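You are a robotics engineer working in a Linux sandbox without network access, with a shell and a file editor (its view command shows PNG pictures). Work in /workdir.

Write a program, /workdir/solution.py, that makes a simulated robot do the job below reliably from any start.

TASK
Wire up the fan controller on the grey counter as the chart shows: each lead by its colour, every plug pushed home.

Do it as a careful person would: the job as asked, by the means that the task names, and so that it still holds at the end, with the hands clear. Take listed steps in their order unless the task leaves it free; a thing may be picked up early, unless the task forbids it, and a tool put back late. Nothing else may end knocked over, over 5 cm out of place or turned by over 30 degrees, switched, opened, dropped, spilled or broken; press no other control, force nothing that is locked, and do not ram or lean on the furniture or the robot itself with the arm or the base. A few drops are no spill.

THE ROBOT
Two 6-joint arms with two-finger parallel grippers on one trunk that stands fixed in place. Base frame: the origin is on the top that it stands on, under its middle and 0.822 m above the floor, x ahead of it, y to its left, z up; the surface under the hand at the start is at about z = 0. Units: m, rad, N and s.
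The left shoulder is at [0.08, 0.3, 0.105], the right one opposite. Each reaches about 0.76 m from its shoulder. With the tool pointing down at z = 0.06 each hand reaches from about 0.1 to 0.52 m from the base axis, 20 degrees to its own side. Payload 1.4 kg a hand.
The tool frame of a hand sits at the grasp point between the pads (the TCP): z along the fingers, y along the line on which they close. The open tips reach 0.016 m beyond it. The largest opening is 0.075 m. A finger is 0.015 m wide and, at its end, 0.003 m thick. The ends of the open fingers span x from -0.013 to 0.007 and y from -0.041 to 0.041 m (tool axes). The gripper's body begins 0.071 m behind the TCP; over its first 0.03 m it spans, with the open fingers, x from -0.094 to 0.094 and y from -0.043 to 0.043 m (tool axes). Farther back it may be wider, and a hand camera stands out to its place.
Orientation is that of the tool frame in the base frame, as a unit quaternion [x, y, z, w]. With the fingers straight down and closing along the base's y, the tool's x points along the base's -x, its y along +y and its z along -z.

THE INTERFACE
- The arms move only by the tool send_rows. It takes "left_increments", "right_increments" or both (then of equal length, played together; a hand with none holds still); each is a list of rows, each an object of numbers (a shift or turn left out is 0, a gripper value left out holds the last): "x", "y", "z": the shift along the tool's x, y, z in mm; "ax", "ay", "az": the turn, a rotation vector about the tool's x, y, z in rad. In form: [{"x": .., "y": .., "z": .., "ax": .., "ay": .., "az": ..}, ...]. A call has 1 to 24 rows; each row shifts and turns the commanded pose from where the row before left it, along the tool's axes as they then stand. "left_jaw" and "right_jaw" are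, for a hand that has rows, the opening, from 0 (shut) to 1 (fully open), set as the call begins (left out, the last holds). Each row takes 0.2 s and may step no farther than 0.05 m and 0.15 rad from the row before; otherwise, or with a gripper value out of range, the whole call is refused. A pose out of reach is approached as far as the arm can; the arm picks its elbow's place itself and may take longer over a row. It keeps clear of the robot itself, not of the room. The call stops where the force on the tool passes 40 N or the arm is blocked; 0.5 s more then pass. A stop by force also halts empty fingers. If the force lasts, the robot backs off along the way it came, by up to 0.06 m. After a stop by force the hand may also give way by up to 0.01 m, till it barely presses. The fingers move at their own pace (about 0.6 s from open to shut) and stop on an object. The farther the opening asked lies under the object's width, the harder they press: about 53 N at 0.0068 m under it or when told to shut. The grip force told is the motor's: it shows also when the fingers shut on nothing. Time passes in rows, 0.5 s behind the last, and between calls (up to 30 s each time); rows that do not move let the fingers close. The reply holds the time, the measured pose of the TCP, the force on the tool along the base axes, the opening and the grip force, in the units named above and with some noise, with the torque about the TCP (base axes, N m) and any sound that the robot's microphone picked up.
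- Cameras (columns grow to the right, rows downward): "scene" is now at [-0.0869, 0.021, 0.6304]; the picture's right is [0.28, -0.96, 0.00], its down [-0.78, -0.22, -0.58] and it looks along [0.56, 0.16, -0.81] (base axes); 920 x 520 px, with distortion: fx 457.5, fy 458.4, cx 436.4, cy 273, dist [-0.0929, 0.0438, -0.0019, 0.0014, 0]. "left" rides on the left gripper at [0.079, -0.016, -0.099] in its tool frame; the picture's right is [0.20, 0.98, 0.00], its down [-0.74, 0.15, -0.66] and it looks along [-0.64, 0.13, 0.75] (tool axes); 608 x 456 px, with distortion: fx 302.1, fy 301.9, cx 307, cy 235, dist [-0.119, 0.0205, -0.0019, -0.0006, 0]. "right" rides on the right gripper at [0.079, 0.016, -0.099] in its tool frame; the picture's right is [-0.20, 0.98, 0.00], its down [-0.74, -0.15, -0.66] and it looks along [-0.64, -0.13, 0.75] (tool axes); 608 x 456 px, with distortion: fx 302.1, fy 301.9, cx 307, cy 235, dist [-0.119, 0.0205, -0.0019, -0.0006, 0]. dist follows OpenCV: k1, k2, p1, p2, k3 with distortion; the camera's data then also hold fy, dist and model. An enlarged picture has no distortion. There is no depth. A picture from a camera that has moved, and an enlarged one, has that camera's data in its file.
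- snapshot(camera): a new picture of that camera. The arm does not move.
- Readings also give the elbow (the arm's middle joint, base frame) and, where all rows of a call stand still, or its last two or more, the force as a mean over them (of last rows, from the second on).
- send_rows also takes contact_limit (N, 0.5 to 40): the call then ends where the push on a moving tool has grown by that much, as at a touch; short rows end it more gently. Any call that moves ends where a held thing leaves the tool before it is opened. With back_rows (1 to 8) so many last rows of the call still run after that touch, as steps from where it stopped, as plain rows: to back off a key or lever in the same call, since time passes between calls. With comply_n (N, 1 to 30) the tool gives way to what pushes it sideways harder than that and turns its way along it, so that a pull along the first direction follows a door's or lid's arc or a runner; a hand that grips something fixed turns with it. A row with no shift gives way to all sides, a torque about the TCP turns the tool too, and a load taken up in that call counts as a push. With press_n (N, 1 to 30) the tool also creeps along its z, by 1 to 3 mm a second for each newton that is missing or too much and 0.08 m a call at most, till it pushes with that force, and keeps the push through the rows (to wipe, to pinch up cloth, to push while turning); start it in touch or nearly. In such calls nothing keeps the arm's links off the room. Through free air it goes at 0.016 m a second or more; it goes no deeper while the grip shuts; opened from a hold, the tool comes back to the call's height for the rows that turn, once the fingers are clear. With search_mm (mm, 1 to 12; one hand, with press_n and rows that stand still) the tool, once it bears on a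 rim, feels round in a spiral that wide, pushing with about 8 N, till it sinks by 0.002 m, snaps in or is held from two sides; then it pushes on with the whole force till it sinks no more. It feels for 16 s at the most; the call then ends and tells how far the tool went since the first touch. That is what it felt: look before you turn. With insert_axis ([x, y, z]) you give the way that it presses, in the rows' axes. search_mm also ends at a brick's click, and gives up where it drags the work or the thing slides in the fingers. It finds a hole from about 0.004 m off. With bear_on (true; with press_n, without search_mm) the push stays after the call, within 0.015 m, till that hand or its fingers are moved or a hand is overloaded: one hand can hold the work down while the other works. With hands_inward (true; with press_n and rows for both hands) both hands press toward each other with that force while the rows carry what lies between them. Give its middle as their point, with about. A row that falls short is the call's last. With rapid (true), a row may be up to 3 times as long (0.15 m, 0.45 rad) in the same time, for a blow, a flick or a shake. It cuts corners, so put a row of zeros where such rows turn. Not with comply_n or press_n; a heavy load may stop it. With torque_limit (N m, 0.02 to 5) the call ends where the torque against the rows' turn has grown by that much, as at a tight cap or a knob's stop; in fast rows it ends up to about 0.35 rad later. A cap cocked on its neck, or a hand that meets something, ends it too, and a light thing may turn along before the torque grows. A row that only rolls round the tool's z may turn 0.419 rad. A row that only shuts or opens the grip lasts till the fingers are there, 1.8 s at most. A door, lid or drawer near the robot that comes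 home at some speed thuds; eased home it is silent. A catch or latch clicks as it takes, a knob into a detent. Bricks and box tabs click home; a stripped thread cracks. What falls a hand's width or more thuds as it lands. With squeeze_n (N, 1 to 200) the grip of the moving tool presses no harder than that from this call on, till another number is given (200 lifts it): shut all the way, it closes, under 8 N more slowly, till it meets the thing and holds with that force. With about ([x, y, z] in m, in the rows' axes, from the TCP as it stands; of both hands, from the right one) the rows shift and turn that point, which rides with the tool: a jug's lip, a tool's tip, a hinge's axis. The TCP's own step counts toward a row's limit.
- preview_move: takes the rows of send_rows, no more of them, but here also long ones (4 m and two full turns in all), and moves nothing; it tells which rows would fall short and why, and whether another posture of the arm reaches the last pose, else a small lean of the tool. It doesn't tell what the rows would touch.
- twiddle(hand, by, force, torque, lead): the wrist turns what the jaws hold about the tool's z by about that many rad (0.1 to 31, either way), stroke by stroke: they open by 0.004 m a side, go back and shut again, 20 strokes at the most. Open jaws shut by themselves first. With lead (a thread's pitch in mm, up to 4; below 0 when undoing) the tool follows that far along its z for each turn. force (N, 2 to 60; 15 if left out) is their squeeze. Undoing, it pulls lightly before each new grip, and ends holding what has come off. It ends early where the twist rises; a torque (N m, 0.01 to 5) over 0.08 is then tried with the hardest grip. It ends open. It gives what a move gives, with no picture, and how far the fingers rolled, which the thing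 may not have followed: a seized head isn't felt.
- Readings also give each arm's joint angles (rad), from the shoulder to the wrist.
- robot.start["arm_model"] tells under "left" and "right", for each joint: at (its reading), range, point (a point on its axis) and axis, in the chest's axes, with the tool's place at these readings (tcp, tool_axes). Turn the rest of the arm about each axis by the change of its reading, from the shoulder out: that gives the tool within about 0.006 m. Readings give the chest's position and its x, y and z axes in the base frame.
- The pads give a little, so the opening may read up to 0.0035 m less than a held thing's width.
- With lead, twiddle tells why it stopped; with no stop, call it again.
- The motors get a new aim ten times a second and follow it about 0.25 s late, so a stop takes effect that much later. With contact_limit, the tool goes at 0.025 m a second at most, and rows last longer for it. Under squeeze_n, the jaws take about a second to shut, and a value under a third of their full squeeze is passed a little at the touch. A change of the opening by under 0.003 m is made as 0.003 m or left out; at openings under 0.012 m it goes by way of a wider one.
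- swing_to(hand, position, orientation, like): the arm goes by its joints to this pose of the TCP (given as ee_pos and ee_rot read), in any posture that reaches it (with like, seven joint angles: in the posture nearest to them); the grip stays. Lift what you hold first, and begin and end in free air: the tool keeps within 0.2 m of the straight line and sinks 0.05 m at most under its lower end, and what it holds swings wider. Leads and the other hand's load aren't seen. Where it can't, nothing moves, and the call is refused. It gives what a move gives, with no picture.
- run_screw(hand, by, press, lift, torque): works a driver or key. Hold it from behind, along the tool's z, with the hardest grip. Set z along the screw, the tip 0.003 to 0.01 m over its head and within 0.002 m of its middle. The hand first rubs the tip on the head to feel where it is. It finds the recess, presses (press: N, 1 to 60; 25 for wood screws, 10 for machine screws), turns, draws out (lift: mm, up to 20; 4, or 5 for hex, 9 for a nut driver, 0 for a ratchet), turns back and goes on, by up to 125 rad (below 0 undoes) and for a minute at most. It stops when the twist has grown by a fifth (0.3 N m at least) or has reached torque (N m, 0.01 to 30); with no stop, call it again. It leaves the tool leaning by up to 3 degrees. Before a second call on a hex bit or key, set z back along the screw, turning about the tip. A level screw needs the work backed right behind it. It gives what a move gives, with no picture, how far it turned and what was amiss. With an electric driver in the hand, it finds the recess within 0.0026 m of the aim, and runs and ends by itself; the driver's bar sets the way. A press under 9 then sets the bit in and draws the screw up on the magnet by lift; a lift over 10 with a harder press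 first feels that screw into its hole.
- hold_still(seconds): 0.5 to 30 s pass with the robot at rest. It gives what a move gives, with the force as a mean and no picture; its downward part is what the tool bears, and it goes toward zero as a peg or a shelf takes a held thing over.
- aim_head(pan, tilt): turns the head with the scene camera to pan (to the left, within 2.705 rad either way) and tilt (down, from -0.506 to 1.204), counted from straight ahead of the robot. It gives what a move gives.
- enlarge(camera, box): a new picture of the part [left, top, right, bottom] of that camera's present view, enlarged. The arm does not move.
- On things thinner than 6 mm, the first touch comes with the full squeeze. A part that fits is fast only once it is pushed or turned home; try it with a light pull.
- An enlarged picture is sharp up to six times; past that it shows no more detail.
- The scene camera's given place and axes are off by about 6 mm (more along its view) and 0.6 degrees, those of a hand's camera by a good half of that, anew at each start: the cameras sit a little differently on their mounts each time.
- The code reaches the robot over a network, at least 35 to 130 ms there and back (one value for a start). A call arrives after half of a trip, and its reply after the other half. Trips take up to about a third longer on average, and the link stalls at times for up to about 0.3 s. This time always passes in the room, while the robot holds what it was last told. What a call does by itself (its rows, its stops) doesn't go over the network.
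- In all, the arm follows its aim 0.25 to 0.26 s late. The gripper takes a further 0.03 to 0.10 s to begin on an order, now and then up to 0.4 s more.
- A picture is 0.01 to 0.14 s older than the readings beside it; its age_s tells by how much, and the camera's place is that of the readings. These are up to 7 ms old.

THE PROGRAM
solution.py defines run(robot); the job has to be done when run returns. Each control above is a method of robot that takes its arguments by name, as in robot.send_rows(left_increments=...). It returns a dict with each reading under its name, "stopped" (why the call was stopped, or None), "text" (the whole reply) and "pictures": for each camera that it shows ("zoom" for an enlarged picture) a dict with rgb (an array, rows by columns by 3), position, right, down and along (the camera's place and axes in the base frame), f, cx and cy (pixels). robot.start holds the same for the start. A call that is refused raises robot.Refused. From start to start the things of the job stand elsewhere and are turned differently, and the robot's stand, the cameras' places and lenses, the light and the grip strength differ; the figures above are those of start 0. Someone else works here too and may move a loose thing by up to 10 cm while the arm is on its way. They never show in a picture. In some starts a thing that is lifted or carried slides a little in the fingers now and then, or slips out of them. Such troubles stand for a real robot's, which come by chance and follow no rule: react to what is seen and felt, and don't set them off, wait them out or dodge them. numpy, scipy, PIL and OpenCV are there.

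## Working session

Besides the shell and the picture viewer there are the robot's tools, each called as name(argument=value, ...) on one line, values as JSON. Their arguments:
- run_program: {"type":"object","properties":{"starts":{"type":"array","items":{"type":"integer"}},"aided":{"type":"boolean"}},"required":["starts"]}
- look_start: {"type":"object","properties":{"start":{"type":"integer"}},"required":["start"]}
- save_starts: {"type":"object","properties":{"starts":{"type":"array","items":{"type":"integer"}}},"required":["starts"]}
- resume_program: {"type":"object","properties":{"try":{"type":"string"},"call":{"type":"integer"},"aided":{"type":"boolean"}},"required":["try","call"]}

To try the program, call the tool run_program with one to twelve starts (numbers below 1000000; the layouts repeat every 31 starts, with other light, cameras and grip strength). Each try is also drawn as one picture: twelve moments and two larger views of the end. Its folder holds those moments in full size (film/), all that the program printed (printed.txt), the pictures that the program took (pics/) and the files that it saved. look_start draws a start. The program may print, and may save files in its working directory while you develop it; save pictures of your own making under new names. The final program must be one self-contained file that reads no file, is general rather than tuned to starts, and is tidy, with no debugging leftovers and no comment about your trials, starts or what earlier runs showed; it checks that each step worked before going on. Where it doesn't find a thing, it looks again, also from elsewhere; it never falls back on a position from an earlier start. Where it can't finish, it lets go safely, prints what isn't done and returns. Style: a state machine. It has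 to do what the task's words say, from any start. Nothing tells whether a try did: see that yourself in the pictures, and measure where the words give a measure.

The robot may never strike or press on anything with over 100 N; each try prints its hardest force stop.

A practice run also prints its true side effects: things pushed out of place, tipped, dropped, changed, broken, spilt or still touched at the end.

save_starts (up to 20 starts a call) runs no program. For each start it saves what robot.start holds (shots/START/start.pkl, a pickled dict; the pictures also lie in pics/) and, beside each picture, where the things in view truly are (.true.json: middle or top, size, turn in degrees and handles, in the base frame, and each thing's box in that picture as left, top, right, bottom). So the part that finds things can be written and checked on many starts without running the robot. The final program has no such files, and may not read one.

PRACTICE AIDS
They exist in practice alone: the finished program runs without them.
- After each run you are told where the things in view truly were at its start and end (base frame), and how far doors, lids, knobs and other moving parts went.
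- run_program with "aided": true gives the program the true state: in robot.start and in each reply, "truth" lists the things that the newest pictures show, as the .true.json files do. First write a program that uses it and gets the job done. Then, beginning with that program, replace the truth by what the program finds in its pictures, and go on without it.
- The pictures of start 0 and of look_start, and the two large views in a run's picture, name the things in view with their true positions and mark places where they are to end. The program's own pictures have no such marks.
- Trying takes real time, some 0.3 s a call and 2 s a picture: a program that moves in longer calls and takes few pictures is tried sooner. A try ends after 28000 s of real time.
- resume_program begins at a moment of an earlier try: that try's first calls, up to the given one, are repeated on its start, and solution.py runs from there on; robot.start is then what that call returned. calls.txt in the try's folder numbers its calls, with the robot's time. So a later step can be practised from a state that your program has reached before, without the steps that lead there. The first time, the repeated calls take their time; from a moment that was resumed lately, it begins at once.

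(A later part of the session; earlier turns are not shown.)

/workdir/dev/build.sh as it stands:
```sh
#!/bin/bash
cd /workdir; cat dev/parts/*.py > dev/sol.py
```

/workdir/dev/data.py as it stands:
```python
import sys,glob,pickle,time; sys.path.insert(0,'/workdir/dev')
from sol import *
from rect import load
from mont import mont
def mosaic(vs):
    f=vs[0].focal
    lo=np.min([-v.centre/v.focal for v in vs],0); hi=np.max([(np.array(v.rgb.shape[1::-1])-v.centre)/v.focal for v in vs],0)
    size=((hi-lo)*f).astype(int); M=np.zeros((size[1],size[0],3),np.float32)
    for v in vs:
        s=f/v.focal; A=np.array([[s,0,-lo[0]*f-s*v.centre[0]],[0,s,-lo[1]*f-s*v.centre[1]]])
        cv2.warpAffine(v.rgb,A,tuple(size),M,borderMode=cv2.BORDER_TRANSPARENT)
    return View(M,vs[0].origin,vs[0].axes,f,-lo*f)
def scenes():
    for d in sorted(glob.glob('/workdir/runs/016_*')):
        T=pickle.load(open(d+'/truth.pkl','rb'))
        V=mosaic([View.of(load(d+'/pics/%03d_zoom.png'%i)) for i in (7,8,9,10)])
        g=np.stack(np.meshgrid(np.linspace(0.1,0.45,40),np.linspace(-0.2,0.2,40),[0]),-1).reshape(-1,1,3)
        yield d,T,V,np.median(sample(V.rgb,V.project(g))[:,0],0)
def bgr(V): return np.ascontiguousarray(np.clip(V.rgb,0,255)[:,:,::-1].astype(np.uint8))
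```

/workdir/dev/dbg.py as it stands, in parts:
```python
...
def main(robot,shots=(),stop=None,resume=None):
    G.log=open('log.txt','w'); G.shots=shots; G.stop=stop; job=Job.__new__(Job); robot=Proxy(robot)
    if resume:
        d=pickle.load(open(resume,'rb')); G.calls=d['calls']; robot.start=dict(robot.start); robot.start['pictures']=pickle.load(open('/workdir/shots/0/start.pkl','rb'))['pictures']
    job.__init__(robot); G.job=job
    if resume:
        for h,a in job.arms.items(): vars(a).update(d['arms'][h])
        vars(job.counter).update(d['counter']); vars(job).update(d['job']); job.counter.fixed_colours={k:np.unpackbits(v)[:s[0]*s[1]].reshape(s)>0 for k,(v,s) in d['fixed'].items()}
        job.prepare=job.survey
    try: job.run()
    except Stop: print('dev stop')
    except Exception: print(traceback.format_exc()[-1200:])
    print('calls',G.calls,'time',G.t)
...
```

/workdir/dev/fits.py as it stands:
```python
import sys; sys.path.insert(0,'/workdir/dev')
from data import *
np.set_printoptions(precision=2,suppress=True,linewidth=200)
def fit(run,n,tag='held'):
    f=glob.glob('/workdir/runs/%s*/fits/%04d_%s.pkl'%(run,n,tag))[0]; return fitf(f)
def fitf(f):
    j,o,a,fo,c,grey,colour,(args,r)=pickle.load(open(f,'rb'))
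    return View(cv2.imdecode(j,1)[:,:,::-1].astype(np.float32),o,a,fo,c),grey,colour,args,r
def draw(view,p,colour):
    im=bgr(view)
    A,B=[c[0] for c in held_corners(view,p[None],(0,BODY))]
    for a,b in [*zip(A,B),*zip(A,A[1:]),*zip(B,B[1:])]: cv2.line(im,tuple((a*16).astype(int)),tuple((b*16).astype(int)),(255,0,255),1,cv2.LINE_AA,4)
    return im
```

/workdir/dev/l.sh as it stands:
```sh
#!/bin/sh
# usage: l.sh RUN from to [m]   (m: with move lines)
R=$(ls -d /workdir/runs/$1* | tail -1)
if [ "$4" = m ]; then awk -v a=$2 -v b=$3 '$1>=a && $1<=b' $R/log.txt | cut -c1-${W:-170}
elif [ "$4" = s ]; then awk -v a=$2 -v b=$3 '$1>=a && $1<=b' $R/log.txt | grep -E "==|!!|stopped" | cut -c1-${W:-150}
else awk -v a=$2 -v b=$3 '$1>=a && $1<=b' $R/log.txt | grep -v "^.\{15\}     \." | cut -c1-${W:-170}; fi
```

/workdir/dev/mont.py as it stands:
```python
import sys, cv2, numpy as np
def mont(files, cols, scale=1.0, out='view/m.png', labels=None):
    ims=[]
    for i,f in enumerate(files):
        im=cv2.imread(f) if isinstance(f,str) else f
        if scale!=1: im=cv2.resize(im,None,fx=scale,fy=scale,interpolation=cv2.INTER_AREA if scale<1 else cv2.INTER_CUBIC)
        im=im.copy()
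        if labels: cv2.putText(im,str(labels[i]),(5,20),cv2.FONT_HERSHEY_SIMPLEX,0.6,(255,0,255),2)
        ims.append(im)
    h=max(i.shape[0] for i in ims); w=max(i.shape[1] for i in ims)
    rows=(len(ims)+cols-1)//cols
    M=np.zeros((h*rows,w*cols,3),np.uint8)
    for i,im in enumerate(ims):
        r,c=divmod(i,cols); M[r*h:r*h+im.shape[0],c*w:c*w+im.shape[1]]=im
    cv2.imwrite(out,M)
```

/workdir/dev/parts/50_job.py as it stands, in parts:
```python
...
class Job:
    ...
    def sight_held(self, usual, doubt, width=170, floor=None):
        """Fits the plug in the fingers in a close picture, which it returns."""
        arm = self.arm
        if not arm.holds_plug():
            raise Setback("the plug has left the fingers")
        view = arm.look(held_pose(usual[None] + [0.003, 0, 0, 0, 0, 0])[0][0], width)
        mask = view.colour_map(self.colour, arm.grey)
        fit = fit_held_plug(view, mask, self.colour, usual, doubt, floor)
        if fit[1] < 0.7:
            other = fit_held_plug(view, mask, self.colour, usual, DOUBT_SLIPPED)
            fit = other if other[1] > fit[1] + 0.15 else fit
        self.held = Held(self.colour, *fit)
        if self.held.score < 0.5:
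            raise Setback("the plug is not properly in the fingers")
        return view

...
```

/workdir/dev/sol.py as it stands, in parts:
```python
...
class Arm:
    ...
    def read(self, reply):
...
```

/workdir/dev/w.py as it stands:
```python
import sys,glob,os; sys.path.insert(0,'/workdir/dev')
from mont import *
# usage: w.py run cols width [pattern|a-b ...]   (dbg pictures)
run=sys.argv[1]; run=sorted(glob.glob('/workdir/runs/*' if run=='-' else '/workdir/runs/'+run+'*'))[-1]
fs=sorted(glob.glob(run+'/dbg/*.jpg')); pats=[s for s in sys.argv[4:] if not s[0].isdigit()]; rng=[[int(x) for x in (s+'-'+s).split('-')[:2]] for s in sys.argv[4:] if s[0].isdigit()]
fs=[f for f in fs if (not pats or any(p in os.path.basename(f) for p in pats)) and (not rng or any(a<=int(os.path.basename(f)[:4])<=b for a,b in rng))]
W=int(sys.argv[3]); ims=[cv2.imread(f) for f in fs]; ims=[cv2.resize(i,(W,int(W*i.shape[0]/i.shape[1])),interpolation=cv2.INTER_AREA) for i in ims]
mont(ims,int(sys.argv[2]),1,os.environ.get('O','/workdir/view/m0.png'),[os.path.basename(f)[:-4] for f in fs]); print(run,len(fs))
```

View /workdir/view/m0.png

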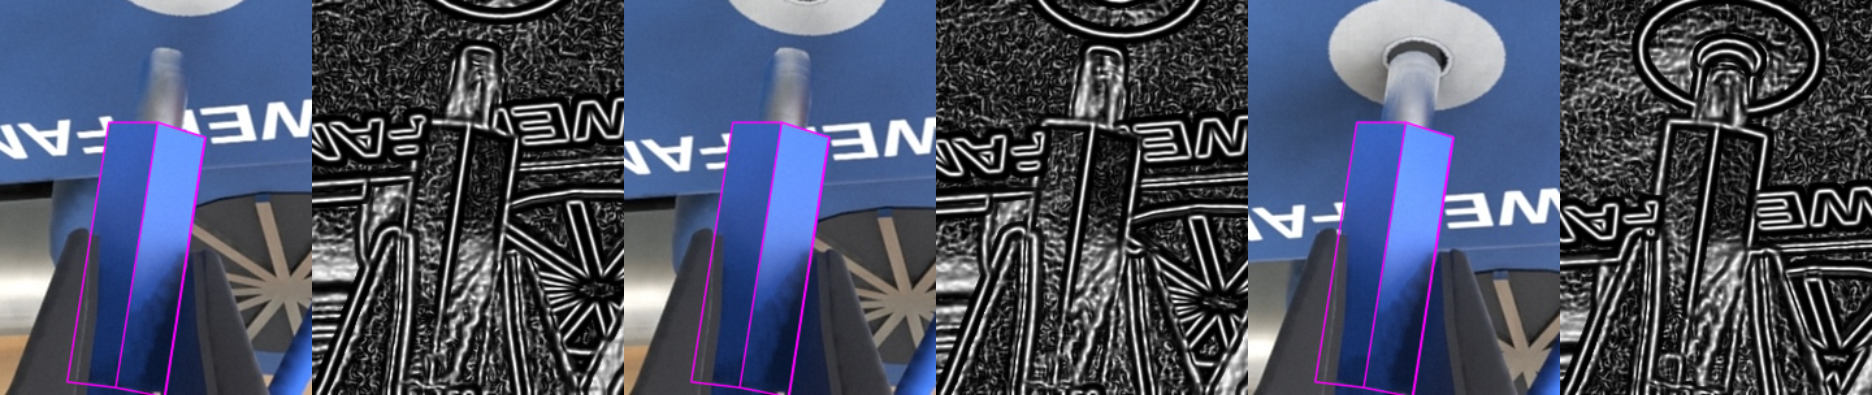

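```bash
cd /workdir && sed -i 's/self.held.score < 0.5:/self.held.score < 0.35:/; s/if fit\[1\] < 0.7:/if fit[1] < 0.6:/' dev/parts/50_job.py && sh dev/build.sh && cat > solution.py <<'E'
import sys; sys.path.insert(0,'/workdir/dev')
import dbg
def run(robot): dbg.main(robot,shots=('carry','release','lay_down'),stop=lambda j:len(j.counter.seated)>=6 or sum(j.attempts.values())>=10,resume='/workdir/runs/027_start0/st/88.pkl')
E
python - <<'E'
s=open('/workdir/dev/dbg.py').read()
s=s.replace("job.prepare=job.survey","job.prepare=job.survey\n        for a in job.arms.values(): a.parked=a.parked")
s=s.replace("\n        for a in job.arms.values(): a.parked=a.parked","")
open('/workdir/dev/dbg.py','w').write(s)
E
cat > solution.py <<'E'
import sys; sys.path.insert(0,'/workdir/dev')
import dbg
def run(robot): dbg.main(robot,shots=('carry','release','lay_down'),stop=lambda j:len(j.counter.seated)>=6 or sum(j.attempts.values())>=11)
E
```

```text
(no output)
```

run_program(starts=[0])

```text
start 0: the program ran to its end; ended at 755 s after 604 calls; force stops 0; side effects: none; picture: runs/031_start0/film.png
truly, at the start (base frame, m): yellow lead middle [0.345, 0.491, 0.002]; yellow plug middle [0.366, 0.359, 0.006], turned -162.0 degrees; yellow plug middle [0.408, 0.373, 0.006], turned 18.0 degrees; green lead middle [0.235, -0.189, 0.002]; green plug middle [0.204, -0.059, 0.006], turned -176.0 degrees; green plug middle [0.248, -0.056, 0.006], turned 4.0 degrees; white lead middle [0.417, -0.247, 0.002]; white plug middle [0.403, -0.115, 0.006], turned 176.0 degrees; white plug middle [0.447, -0.118, 0.006], turned -4.0 degrees; blue lead middle [0.207, 0.465, 0.002]; blue plug middle [0.186, 0.335, 0.006], turned -180.0 degrees; blue plug middle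 [0.23, 0.336, 0.006], turned -180.0 degrees; red lead middle [0.262, 0.169, 0.002]; red plug middle [0.234, 0.041, 0.006], turned 178.0 degrees; red plug middle [0.278, 0.039, 0.006], turned 143.0 degrees; orange lead middle [0.355, -0.226, 0.002]
truly, at the end (base frame, m): yellow lead middle [0.345, 0.491, 0.002]; yellow plug middle [0.366, 0.359, 0.006], turned -162.0 degrees; yellow plug middle [0.408, 0.373, 0.006], turned 18.0 degrees; green lead middle [0.235, -0.189, 0.002]; green plug middle [0.205, -0.059, 0.006], turned -177.0 degrees; green plug middle [0.252, -0.057, 0.006], turned -180.0 degrees; white lead middle [0.288, 0.003, 0.007]; white plug middle [0.15, 0.133, 0.006], turned -79.0 degrees; white plug middle [0.459, -0.123, 0.006], turned 44.0 degrees; blue lead middle [0.437, 0.152, 0.06]; blue plug middle [0.337, 0.08, 0.055], turned -151.0 degrees; red lead middle [0.262, 0.169, 0.002]; red plug middle [0.235, 0.041, 0.006], turned -2.0 degrees; red plug middle [0.278, 0.04, 0.006], turned 178.0 degrees; orange lead middle [0.355, -0.226, 0.002]; orange plug middle [0.327, -0.098, 0.006], turned -178.0 degrees
blue lead, controller FAN: the socket is not seen under the plug
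blue lead, controller FAN: the plug has left the fingers
blue lead, controller FAN: the socket is not seen under the plug
white lead, controller ALARM: the plug does not go in
white lead, controller ALARM: the plug is not where it was
white lead, controller ALARM: the plug is not where it was
white lead, controller ALARM: the plug is not where it was
dev stop
calls 604 time 754.7
```

```bash
cd /workdir && dev/l.sh 031 0 900 s | grep -v "contact_limit': 3" | cut -c1-110; python dev/w.py 031 4 480 after
```

```text
   0    0    0 == prepare None None 
  16   15   10 == survey None None 
  20   15   13 == pick blue controller FAN left tilt 33 flip 0 
  32   29   20 == carry blue controller FAN left
  36   36   30 == aim blue controller FAN left
  42   44   38 == stand blue controller FAN left
  52   54   47 == push blue controller FAN left
  63   66   59 !! Setback the socket is not seen under the plug
  63   66   59 == recover blue controller FAN left
  65   71   63 == lay_down blue controller FAN left
  71   78   69 == survey blue controller FAN left
  76   84   73 == pick blue controller FAN left tilt 33 flip 0 
  97  108   87 == carry blue controller FAN left
 101  114   94 == aim blue controller FAN left
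 108  122  102 == stand blue controller FAN left
 116  131  111 == back_off blue controller FAN left
 118  133  113 == aim blue controller FAN left
 127  144  126 == stand blue controller FAN left
 133  150  131 == back_off blue controller FAN left
 135  152  133 == aim blue controller FAN left
 142  161  141 == stand blue controller FAN left
 148  168  147 == back_off blue controller FAN left
 150  170  149 == aim blue controller FAN left
 156  177  157 == push blue controller FAN left
 159  181  160 == back_off blue controller FAN left
 163  185  164 == aim blue controller FAN left
 169  191  170 == stand blue controller FAN left
 175  200  177      . send_ l 5  p [313.3  92.3  69.1] F [ 1.4 -0.9 -0.3] w 0.0 ['stopped in row 5 (left hand)
 175  200  177 !! Setback the plug has left the fingers
 175  200  177 == recover blue controller FAN left
 177  203  178 == survey blue controller FAN left
 182  207  182 == pick blue controller FAN left tilt 14 flip 0 
 194  222  190 == carry blue controller FAN left
 198  228  197 == aim blue controller FAN left
 210  241  210 == stand blue controller FAN left
 216  248  216 == back_off blue controller FAN left
 218  250  218 == aim blue controller FAN left
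 228  261  228 == stand blue controller FAN left
 238  272  240 == push blue controller FAN left
 249  286  254 !! Setback the socket is not seen under the plug
 249  286  254 == recover blue controller FAN left
 251  290  258 == lay_down blue controller FAN left
 257  301  269 == survey blue controller FAN left
 262  306  275 == pick blue controller FAN left tilt 24 flip 0 
 275  324  286 == carry blue controller FAN left
 279  332  295 == aim blue controller FAN left
 285  339  304 == stand blue controller FAN left
 297  351  320 == push blue controller FAN left
 303  358  328 == release blue controller FAN left
 307  366  334 == survey blue controller FAN left
 312  370  339 == pick blue blower FAN left tilt 0 flip 0 (array([175.,  75.,   6.]), 150)
 324  388  347 == lay_down blue blower FAN left
 330  396  355 == survey blue blower FAN left
 335  401  359 == pick blue blower FAN left tilt 14 flip 0 
 348  418  369 == carry blue blower FAN left
 352  424  377 == aim blue blower FAN left
 356  429  382 == stand blue blower FAN left
 364  438  393 == back_off blue blower FAN left
 368  442  399 == aim blue blower FAN left
 382  460  427 == push blue blower FAN left
 385  464  432 == back_off blue blower FAN left
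 389  469  440 == aim blue blower FAN left
 405  488  468 == push blue blower FAN left
 412  498  481 == release blue blower FAN left
 416  507  489 == survey blue blower FAN left
 421  512  495 == pick white controller ALARM left tilt -29 flip 0 (array([275.,   0.,   6.]), 29)
 441  539  508 == lay_down white controller ALARM left
 447  548  518 == survey white controller ALARM left
 453  556  523 == pick white controller ALARM left tilt 33 flip 0 
 466  575  532 == carry white controller ALARM left
 470  582  542 == aim white controller ALARM left
 475  588  549 == stand white controller ALARM left
 481  595  556 == back_off white controller ALARM left
 483  597  558 == aim white controller ALARM left
 489  605  566 == stand white controller ALARM left
 497  614  576 == back_off white controller ALARM left
 499  616  579 == aim white controller ALARM left
 507  626  589 == stand white controller ALARM left
 513  633  596 == back_off white controller ALARM left
 515  634  599 == aim white controller ALARM left
 521  642  607 == push white controller ALARM left
 524  645  610 == back_off white controller ALARM left
 526  647  613 == aim white controller ALARM left
 532  655  622 == push white controller ALARM left
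 535  658  626 == back_off white controller ALARM left
 537  660  628 == aim white controller ALARM left
 543  667  636 == push white controller ALARM left
 546  671  640 == back_off white controller ALARM left
 548  673  643 == aim white controller ALARM left
 554  680  651 == back_off white controller ALARM left
 556  682  654 == aim white controller ALARM left
 564  692  665 == back_off white controller ALARM left
 566  694  667 == aim white controller ALARM left
 566  694  667 !! Setback the plug does not go in
 566  694  667 == recover white controller ALARM left
 568  698  671 == lay_down white controller ALARM left
 574  707  677 == survey white controller ALARM left
 579  712  681 == pick white controller ALARM left tilt 33 flip 0 
 582  720  683 !! Setback the plug is not where it was
 582  720  683 == recover white controller ALARM left
 584  723  684 == survey white controller ALARM left
 589  728  688 == pick white controller ALARM left tilt 33 flip 0 
 592  736  691 !! Setback the plug is not where it was
 592  736  691 == recover white controller ALARM left
 594  739  691 == survey white controller ALARM left
 599  744  696 == pick white controller ALARM left tilt 33 flip 0 
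 602  752  699 !! Setback the plug is not where it was
 602  752  699 == recover white controller ALARM left
/workdir/runs/031_start0 13
```

```bash
cd /workdir && dev/l.sh 031 32 63 m | sed 's/send_ //; s/^\(....\) .... ..../\1/' ; dev/l.sh 031 97 175 | sed 's/^\(....\) .... ..../\1/' | cut -c1-120;  python dev/w.py 031 8 240 held 44-63 108-118 127-133 169-175 238-249
```

```text
  32   held 1.09 [18.2 -2.5  0. ] [ 56.3  -0.3 -10.8]
  32 == carry blue controller FAN left
  33      . l 22  p [346.1  80.4 113.1] F [ 0.  -0.3 -1.1] w 10.6 
  34      . l 7  p [348.   80.5 101.8] F [-0.4 -0.8  0.4] w 10.6 
  35   held 1.00 [18.3 -2.7  0. ] [ 55.9  -0.6 -13. ]
  35   ring 0.93 moved [-9.4 -6.7 -2.7] to_hole [ -7.2  -9.9 -23.7] F [-0.4 -0.8  0.4] n [0.8 3.8] plug [ 23.8 -21. ]
  36 == aim blue controller FAN left
  37      . l 9  p [342.   71.9  81.8] F [ 0.6  0.7 -0.4] w 10.6 
  38   held 1.02 [18.3 -2.6  0. ] [ 56.7  -0.5 -14. ]
  38   ring 0.84 moved [ 0.  -1.1  0.1] to_hole [-0.9 -1.  -3.5] F [ 0.6  0.7 -0.4] n [ 0.5 -0.2] plug [ 24.4 -18.9]
  39      . l 8  p [341.   71.2  82.2] F [-0.2 -0.2  0.5] w 10.6 
  40   held 1.01 [18.3 -2.6  0. ] [ 56.7  -0.5 -14. ]
  40   ring 0.83 moved [-0.4 -0.   0.1] to_hole [-0.3 -0.4 -3.8] F [-0.2 -0.2  0.5] n [ 0.1 -0. ] plug [ 24.3 -18.9]
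  41      . l 7  p [341.1  70.9  76.6] F [0.1 0.4 2.2] w 10.6 
  42   held 1.02 [18.3 -2.6  0. ] [ 56.7  -0.5 -14. ]
  42   ring 0.81 moved [ 0.1  0.  -0.1] to_hole [-0.3  0.1  1.7] F [0.1 0.4 2.2] n [-0.  -0.2] plug [ 24.4 -18.7]
  42 == stand blue controller FAN left
  43      . l 4 {'squeeze_n': 1.5, 'left_jaw': 0.0} p [342.5  70.4  76. ] F [-3.   1.  -1.3] w 11.5 
  44      . l 8  p [337.5  74.   78.6] F [ 2.7 -3.2  2.1] w 11.4 
  45   held 1.02 [18.1 -2.9 -0.1] [ 51.1  -0.5 -20.1]
  45   ring 0.82 moved [-0.5  0.7  0.2] to_hole [-0.1 -0.2  1.2] F [ 2.7 -3.2  2.1] n [ 0.2 -0. ] plug [ 19.6 -15.3]
  46      . l 5  p [331.1  79.   80.4] F [ 2.3 -0.7  2.1] w 11.0 
  47   held 0.99 [17.1 -3.9 -0.3] [ 38.4  -0.9 -28.5]
  47   ring 0.83 moved [-0.2  0.2  0. ] to_hole [ 0.7 -0.5  0.1] F [ 2.3 -0.7  2.1] n [0. 0.] plug [10.5 -8.3]
  48      . l 5  p [325.3  83.   79.7] F [ 2.4 -1.1  2.9] w 11.0 
  49   held 0.89 [16.7 -5.6 -0.5] [ 25.4  -0.3 -29.4]
  49   ring 0.82 moved [-0.1 -0.2 -0.1] to_hole [-0.1 -0.1  0.2] F [ 2.4 -1.1  2.9] n [0.1 0.1] plug [-0.3 -1.2]
  50      . l 4  p [326.8  83.2  79.9] F [-0.7 -0.3  0. ] w 11.0 
  51      . l 4 {'squeeze_n': 200, 'left_jaw': 0.0} p [326.7  83.2  79.8] F [ 1.4 -0.4  2.9] w 9.8 
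  52   held 0.78 [16.7 -5.6 -0.5] [ 25.4  -0.3 -29.4]
  52   ring 0.83 moved [ 1.3  0.5 -0.1] to_hole [-0.2  0.1  0.1] F [ 1.4 -0.4  2.9] n [-0.   0.2] plug [-0.2 -1.3]
  52 == push blue controller FAN left
  53      . l 3  p [326.7  83.5  77.7] F [-0.9 -0.4  6.7] w 9.8 
  54      . l 4  p [326.7  84.   76.4] F [-2.8  1.1 11.7] w 9.8 
  55   held 0.78 [16.7 -5.6 -0.5] [ 25.4  -0.3 -29.4]
  55   ring 0.75 moved [ 0.1  0.7 -1.6] to_hole [-0.  -0.   1.9] F [-2.8  1.1 11.7] n [-0.1 -0.2] plug [-0.1 -1.3]
  56      . l 4  p [326.2  84.6  75.1] F [-2.   0.  17.3] w 9.8 
  57      . l 4  p [325.6  85.3  74.2] F [-3.6 -0.2 20.8] w 9.8 
  58      . l 4  p [324.3  86.3  72.1] F [-2.   0.2 20.8] w 9.8 
  59      . l 4  p [323.3  87.4  68.7] F [-1.7 -1.3 21.4] w 9.8 
  60      . l 4  p [322.2  87.9  66.8] F [-2.3 -0.4 26.8] w 9.8 
  61      . l 4  p [322.   87.8  65.8] F [-3.9  1.8 31.2] w 9.8 
  62      . l 4  p [322.2  87.9  65.2] F [-3.3  0.6 34.2] w 9.8 
  63   held 0.76 [16.5 -5.9 -0.3] [ 26.2   0.2 -28.6]
  63   ring 0.35 moved [-17.4   8.7   1.3] to_hole [-8.4  7.2 14.6] F [-3.3  0.6 34.2] n [-6.2 -4.9] plug [7.4 1.9]
  63 !! Setback the socket is not seen under the plug
  63 == recover blue controller FAN left
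  97   held 1.08 [18.7 -3.9 -0.1] [ 57.3   1.1 -15.7]
  97 == carry blue controller FAN left
 100   held 0.90 [18.7 -3.9 -0.1] [ 57.3   1.1 -15.7]
 100   ring 0.92 moved [-0.2 -0.4 -0.2] to_hole [  2.4  -7.8 -18.9] F [-0.7 -0.6  0.5] n [1.1 3.6] plug [ 23.6 -22.4]
 101 == aim blue controller FAN left
 103   held 0.97 [18.7 -3.9 -0.1] [ 57.3   1.1 -15.7]
 103   ring 0.83 moved [-0.3 -1.4  0.2] to_hole [ 0.8 -1.3 -3.4] F [-0.3  0.7 -0.1] n [ 0.2 -0. ] plug [ 24.5 -17.9]
 105   held 1.01 [18.7 -3.9 -0.1] [ 57.8   0.6 -15.2]
 105   ring 0.84 moved [0.2 0.1 0.5] to_hole [ 0.1  0.4 -4.3] F [ 0.3 -0.1  1.3] n [-0.  0.] plug [ 25.  -17.8]
 108   held 1.01 [18.7 -3.9 -0.1] [ 57.8   0.6 -15.2]
 108   ring 0.81 moved [-0.1  0.1 -0.4] to_hole [-0.4 -0.1  1.5] F [-1.1  0.8  4. ] n [ 0.1 -0.2] plug [ 24.8 -17.7]
 108 == stand blue controller FAN left
 111   held 1.06 [18.5 -4.4 -0.2] [ 54.3  -0.1 -13. ]
 111   ring 0.83 moved [-0.3  1.3 -0.2] to_hole [ 0.5 -0.5  0.4] F [ 3.3 -2.6  2.1] n [-0.1  0. ] plug [ 22.6 -14.7]
 113   held 0.90 [17.4 -3.  -0.3] [ 38.5   1.3 -12.1]
 113   ring 0.58 moved [0.3 0.2 0.3] to_hole [ 6.2 -6.2  1.5] F [ 1.6 -1.2  2.4] n [0.2 0.3] plug [10.6 -8.5]
 116   held 0.87 [17.4 -3.  -0.3] [ 38.5   1.3 -12.1]
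 116   ring 0.59 moved [ 0.1 -0.4 -0.3] to_hole [ 5.7 -6.4  2. ] F [ 0.9 -1.   3.1] n [-0.2 -0.2] plug [10.8 -8.1]
 116 == back_off blue controller FAN left
 118   held 0.91 [17.2 -2.7 -0.4] [ 38.6   1.8 -12.4]
 118   ring 0.59 moved [ 0.3 -0.4  1. ] to_hole [10.1 -9.9 -2.4] F [-1.2  0.3 -1.4] n [-0.2  0.2] plug [11.7 -9.1]
 118 == aim blue controller FAN left
 120   held 0.83 [17.2 -2.7 -0.4] [ 38.6   1.8 -12.4]
 120   ring 0.82 moved [-0.2  0.  -0.7] to_hole [ 0.3 -2.5 -7.2] F [ 0.2 -0.4  0.7] n [0.3 0. ] plug [11.3 -9. ]
 122   held 0.87 [17.2 -2.7 -0.4] [ 38.6   1.8 -12.4]
 122   ring 0.82 moved [-0.3 -0.8  0.2] to_hole [ 0.4 -1.  -3.2] F [ 0.3 -0.1  0.7] n [ 0.  -0.1] plug [11.6 -9.1]
 124   held 0.84 [17.2 -2.7 -0.4] [ 38.6   1.8 -12.4]
 124   ring 0.81 moved [-0.2  0.3 -0.2] to_hole [-0.6 -0.3 -4.5] F [ 0.7 -0.2  0.8] n [-0.2  0.2] plug [11.7 -9.2]
 127   held 0.89 [17.2 -2.7 -0.4] [ 38.6   1.8 -12.4]
 127   ring 0.79 moved [ 0.2  0.1 -0.3] to_hole [ 0.7 -0.5  1.8] F [-0.9  1.   4.6] n [ 0.2 -0.2] plug [11.7 -9.1]
 127 == stand blue controller FAN left
 130   held 0.89 [15.9 -0.7 -0.6] [37.7  2.3 -9.8]
 130   ring 0.58 moved [-0.7  0.2  0.1] to_hole [ 6.  -4.1  1.4] F [ 3.  -1.2  3.3] n [-0.2  0. ] plug [10.9 -9.1]
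 133   held 0.84 [15.7 -0.6 -0.6] [38.2  2.7 -8.3]
 133   ring 0.58 moved [1.1 0.7 0. ] to_hole [ 6.1 -4.2  1.8] F [0.1 1.  2.3] n [ 0.4 -0.3] plug [10.7 -9.1]
 133 == back_off blue controller FAN left
 135   held 0.84 [15.7 -0.6 -0.6] [38.2  2.7 -8.3]
 135   ring 0.65 moved [0.5 0.5 0.5] to_hole [ 9.1 -7.2 -4.1] F [ 1.8 -1.   1.2] n [-0.3  0.4] plug [11.4 -9.7]
 135 == aim blue controller FAN left
 137   held 0.77 [15.7 -0.6 -0.6] [38.2  2.7 -8.3]
 137   ring 0.81 moved [-0.7 -1.4 -0.3] to_hole [ 2.  -4.1 -5.6] F [-0.4  0.3  1. ] n [ 0.2 -0. ] plug [13.4 -7.6]
 139   held 0.78 [15.7 -0.6 -0.6] [38.2  2.7 -8.3]
 139   ring 0.81 moved [-0.4 -0.4  0.2] to_hole [-0.3 -0.4 -4.1] F [-0.8  0.   2.4] n [-0.2 -0.1] plug [13.6 -7.4]
 142   held 0.86 [15.7 -0.6 -0.6] [38.1  3.  -6.4]
 142   ring 0.79 moved [-0.3 -0.2 -0.3] to_hole [-0.4  0.4  2.1] F [-0.5  0.7  7. ] n [-0.1 -0.2] plug [13.3 -7.5]
 142 == stand blue controller FAN left
 145   held 0.70 [14.3  2.2 -0.7] [35.3  2.5 -2.5]
 145   ring 0.57 moved [0.  0.9 0.4] to_hole [ 5.8 -3.1  2.9] F [ 3.5 -1.3  2.5] n [ 0.2 -0.1] plug [11.2 -5.3]
 148   held 0.67 [14.   2.3 -0.6] [37.   2.4 -1.8]
 148   ring 0.57 moved [ 0.4 -0.3 -0.3] to_hole [ 6.9 -3.7  2.7] F [ 1.5 -1.8  2.7] n [-0.4  0.2] plug [13.1 -6. ]
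 148 == back_off blue controller FAN left
 150   held 0.62 [14.   2.3 -0.6] [37.   2.4 -1.8]
 150   ring 0.54 moved [0.6 0.  0.7] to_hole [10.9 -6.9 -2.8] F [-0.5 -0.2 -0.5] n [0.5 0.4] plug [13.5 -6.8]
 150 == aim blue controller FAN left
 152   held 0.64 [13.7  1.7 -0.6] [37.2  3.1 -1.5]
 152   ring 0.81 moved [-0.4 -0.7 -0.1] to_hole [ 1.  -3.3 -5.5] F [0.9 0.3 2.3] n [-0.5 -0.2] plug [ 0.4 -0.9]
 154   held 0.65 [13.7  1.7 -0.6] [37.2  3.1 -1.5]
 154   ring 0.82 moved [ 0.1 -0.1 -0.3] to_hole [ 0.3  0.  -4.9] F [-0.1  0.   0.7] n [ 0.1 -0.2] plug [ 0.3 -0.9]
 156   held 0.66 [13.7  1.7 -0.6] [37.2  3.1 -1.5]
 156   ring 0.80 moved [ 0.   0.  -0.4] to_hole [0.5 0.2 0.9] F [-1.8  1.7  5.3] n [0. 0.] plug [ 0.3 -1. ]
 156 == push blue controller FAN left
 159   held 0.60 [12.9  2.1 -0.5] [37.4  3.2 -0.4]
 159   held 0.86 [15.  -2.1 -0.2] [71.5  0.4 -0.9]
 159   ring 0.80 moved [-0.4  1.6 -1.2] to_hole [ 8.7 -3.2  0.2] F [-0.5  0.3 12.1] n [ 0.3 -0.3] plug [ 29.2 -13.3]
 159 == back_off blue controller FAN left
 161   held 0.89 [15.  -2.1 -0.2] [71.5  0.4 -0.9]
 161   ring 0.75 moved [ 0.6 -1.1  2.4] to_hole [12.4 -6.5 -1.5] F [-0.3  0.4 -0.3] n [-0.2  0.3] plug [ 29.9 -13.5]
 163   held 0.84 [15.  -2.1 -0.2] [71.5  0.4 -0.9]
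 163   ring 0.89 moved [ 0.4  0.  -0. ] to_hole [ 9.4 -4.2 -9.1] F [-0.3  0.6 -0.9] n [-0.1  0.1] plug [ 29.4 -12.5]
 163 == aim blue controller FAN left
 165   held 0.86 [15.  -2.1 -0.2] [71.5  0.4 -0.9]
 165   ring 0.92 moved [-0.8 -0.6 -0.5] to_hole [ 0.5 -1.2 -7.3] F [ 0.2 -0.3  0.8] n [-0.   0.1] plug [ 27.2 -13.4]
 167   held 0.86 [15.  -2.1 -0.2] [71.5  0.4 -0.9]
 167   ring 0.91 moved [ 0.5 -0.2 -0.5] to_hole [-0.4  0.5 -3.9] F [ 0.3 -0.3  0. ] n [-0. -0.] plug [ 27.2 -13.4]
 169   held 0.85 [15.  -2.1 -0.2] [71.5  0.4 -0.9]
 169   ring 0.81 moved [-0.3  0.  -0.1] to_hole [-0.2 -0.1  1.1] F [-1.5  0.3  6.8] n [-0.1 -0.1] plug [ 27.2 -13.3]
 169 == stand blue controller FAN left
 172   held 0.86 [14.4 -3.4 -0.4] [62.4  0.1 -3.2]
 172   ring 0.84 moved [-0.7  0.2  0. ] to_hole [-0.  -0.2  0.9] F [ 1.6 -1.9  2.2] n [ 0.2 -0.1] plug [20.4 -8.4]
 174   held 0.90 [14.4 -4.  -0.3] [52.6 -0.6  0.3]
 174   ring 0.83 moved [-0.4 -0.2 -0.2] to_hole [ 1.8 -0.9  0.9] F [ 2.7 -1.8  3.2] n [ 0.1 -0.1] plug [12.4 -3. ]
 175 !! Setback the plug has left the fingers
 175 == recover blue controller FAN left
/workdir/runs/031_start0 20
```

View /workdir/view/m0.png

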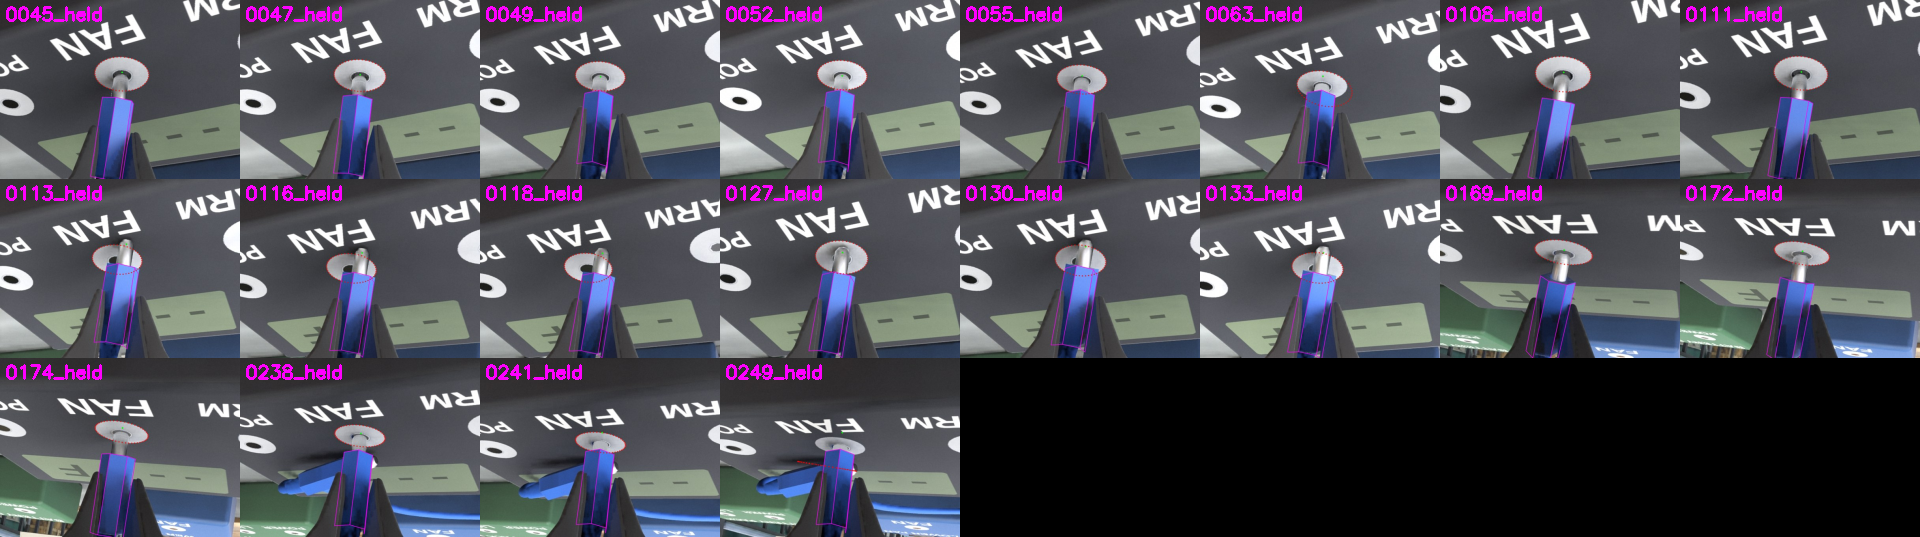

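```bash
cd /workdir && python - <<'E'
import sys; sys.path.insert(0,'/workdir/dev')
from fits import *
ims=[];L=[]
for n in (52,55,63,238,241,249,297,300,303,405,408,412):
    try: v,g,c,a,r=fit('031',n)
    except: continue
    ims.append(bgr(v)[90:410,150:460]); L.append(str(n))
mont(ims,6,1,'view/m0.png',L)
E
for r in "238 249" "297 304" "405 413"; do dev/l.sh 031 $r m | sed 's/send_ //; s/^\(....\) .... ..../\1/' | cut -c1-125 | grep -v "held\|=="; done
```

```text
 238   ring 0.85 moved [0.4 0.6 0.4] to_hole [ 0.9 -0.7  0.8] F [ 1.4 -1.5  1.8] n [-0.1 -0. ] plug [-4.4  2.2]
 239      . l 4  p [321.8  85.8  76.2] F [-0.9  0.2  4.4] w 10.0 
 240      . l 5  p [321.4  86.3  74.3] F [-1.1 -0.1  9.3] w 10.0 
 241   ring 0.75 moved [ 0.2  0.7 -1.5] to_hole [ 1.2 -0.9  3.6] F [-1.1 -0.1  9.3] n [ 0.2 -0.1] plug [-4.8  2.5]
 242      . l 5  p [320.3  87.6  72. ] F [-2.2  0.7 15.9] w 10.0 
 243      . l 5  p [319.3  88.1  71. ] F [ 0.4 -1.  16.7] w 10.0 
 244      . l 5  p [317.8  88.9  67.9] F [ 0.9  0.  16.7] w 10.0 
 245      . l 5  p [316.2  90.1  64.5] F [-1.8  1.1 20.7] w 10.0 
 246      . l 5  p [315.7  90.8  63.1] F [-2.4  0.6 27.8] w 10.0 
 247      . l 4  p [315.1  91.3  62.5] F [-0.9 -0.3 29.5] w 10.0 
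 248      . l 5  p [314.7  92.   61.5] F [-1.   0.2 34.5] w 10.0 
 249   ring 0.32 moved [-21.4   8.3   3.5] to_hole [-23.4   7.7  13.3] F [-1.   0.2 34.5] n [15.4 -9.6] plug [-20.9  12.4]
 249 !! Setback the socket is not seen under the plug
 297   ring 0.83 moved [ 0.3 -0.4  0. ] to_hole [ 0.6 -0.5  1.1] F [-0.2 -1.1  0.7] n [-0.2 -0. ] plug [ 1.7 -2. ]
 298      . l 4  p [324.1  84.7  77.7] F [0.4 0.1 8.3] w 10.0 
 299      . l 5  p [323.7  85.4  75.5] F [-1.5  2.  13.6] w 10.0 
 300   ring 0.71 moved [-0.2  1.1 -1.6] to_hole [ 0.5 -0.4  5.1] F [-1.5  2.  13.6] n [ 0.3 -0.2] plug [ 1.3 -1.8]
 301      . l 5  p [322.8  85.8  71. ] F [-0.2 -0.2 11. ] w 10.0 ['heard: snap']
 302      . l 5  p [321.5  86.9  67.6] F [-2.4  1.2 18.2] w 10.0 
 303   ring 0.69 moved [-1.9  1.2 -3.6] to_hole [ 0.6 -0.5  9.3] F [-2.4  1.2 18.2] n [ 0.7 -0.9] plug [ 1.  -1.4]
 304      . l 9  p [323.9  85.   71.8] F [-2.8  2.6  9.4] w 10.0 
 405   ring 0.82 moved [-0.3  0.3 -0.6] to_hole [-0.5  0.1  1.1] F [-1.1  0.9  1.6] n [ 0. -0.] plug [ 0.3 -0.1]
 406      . l 6  p [506.2  76.9  71.3] F [-1.2  0.5  7.6] w 10.0 
 407      . l 6  p [505.6  77.6  67.9] F [-0.7  0.1 10.6] w 10.0 
 408   ring 0.82 moved [-0.   1.3 -2.2] to_hole [ 0.2 -0.2  5. ] F [-0.7  0.1 10.6] n [ 0.3 -0.3] plug [-0.3  0.3]
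 409      . l 6  p [503.8  78.3  64.6] F [-2.   0.6 13.1] w 10.0 
 410      . l 6  p [503.5  78.6  60.2] F [ 0.5 -1.2 12. ] w 10.0 ['heard: snap']
 411      . l 6  p [501.5  79.9  56.3] F [-4.  -1.3 20.1] w 10.0 
 412   ring 0.46 moved [-3.9  1.9 -6.5] to_hole [ 0.9 -0.4 10.8] F [-4.  -1.3 20.1] n [ 1.2 -0.6] plug [ 2.1 -0.2]
 413      . l 15  p [506.1  77.8  64.1] F [-3.3 -0.1  4.3] w 10.0 
```

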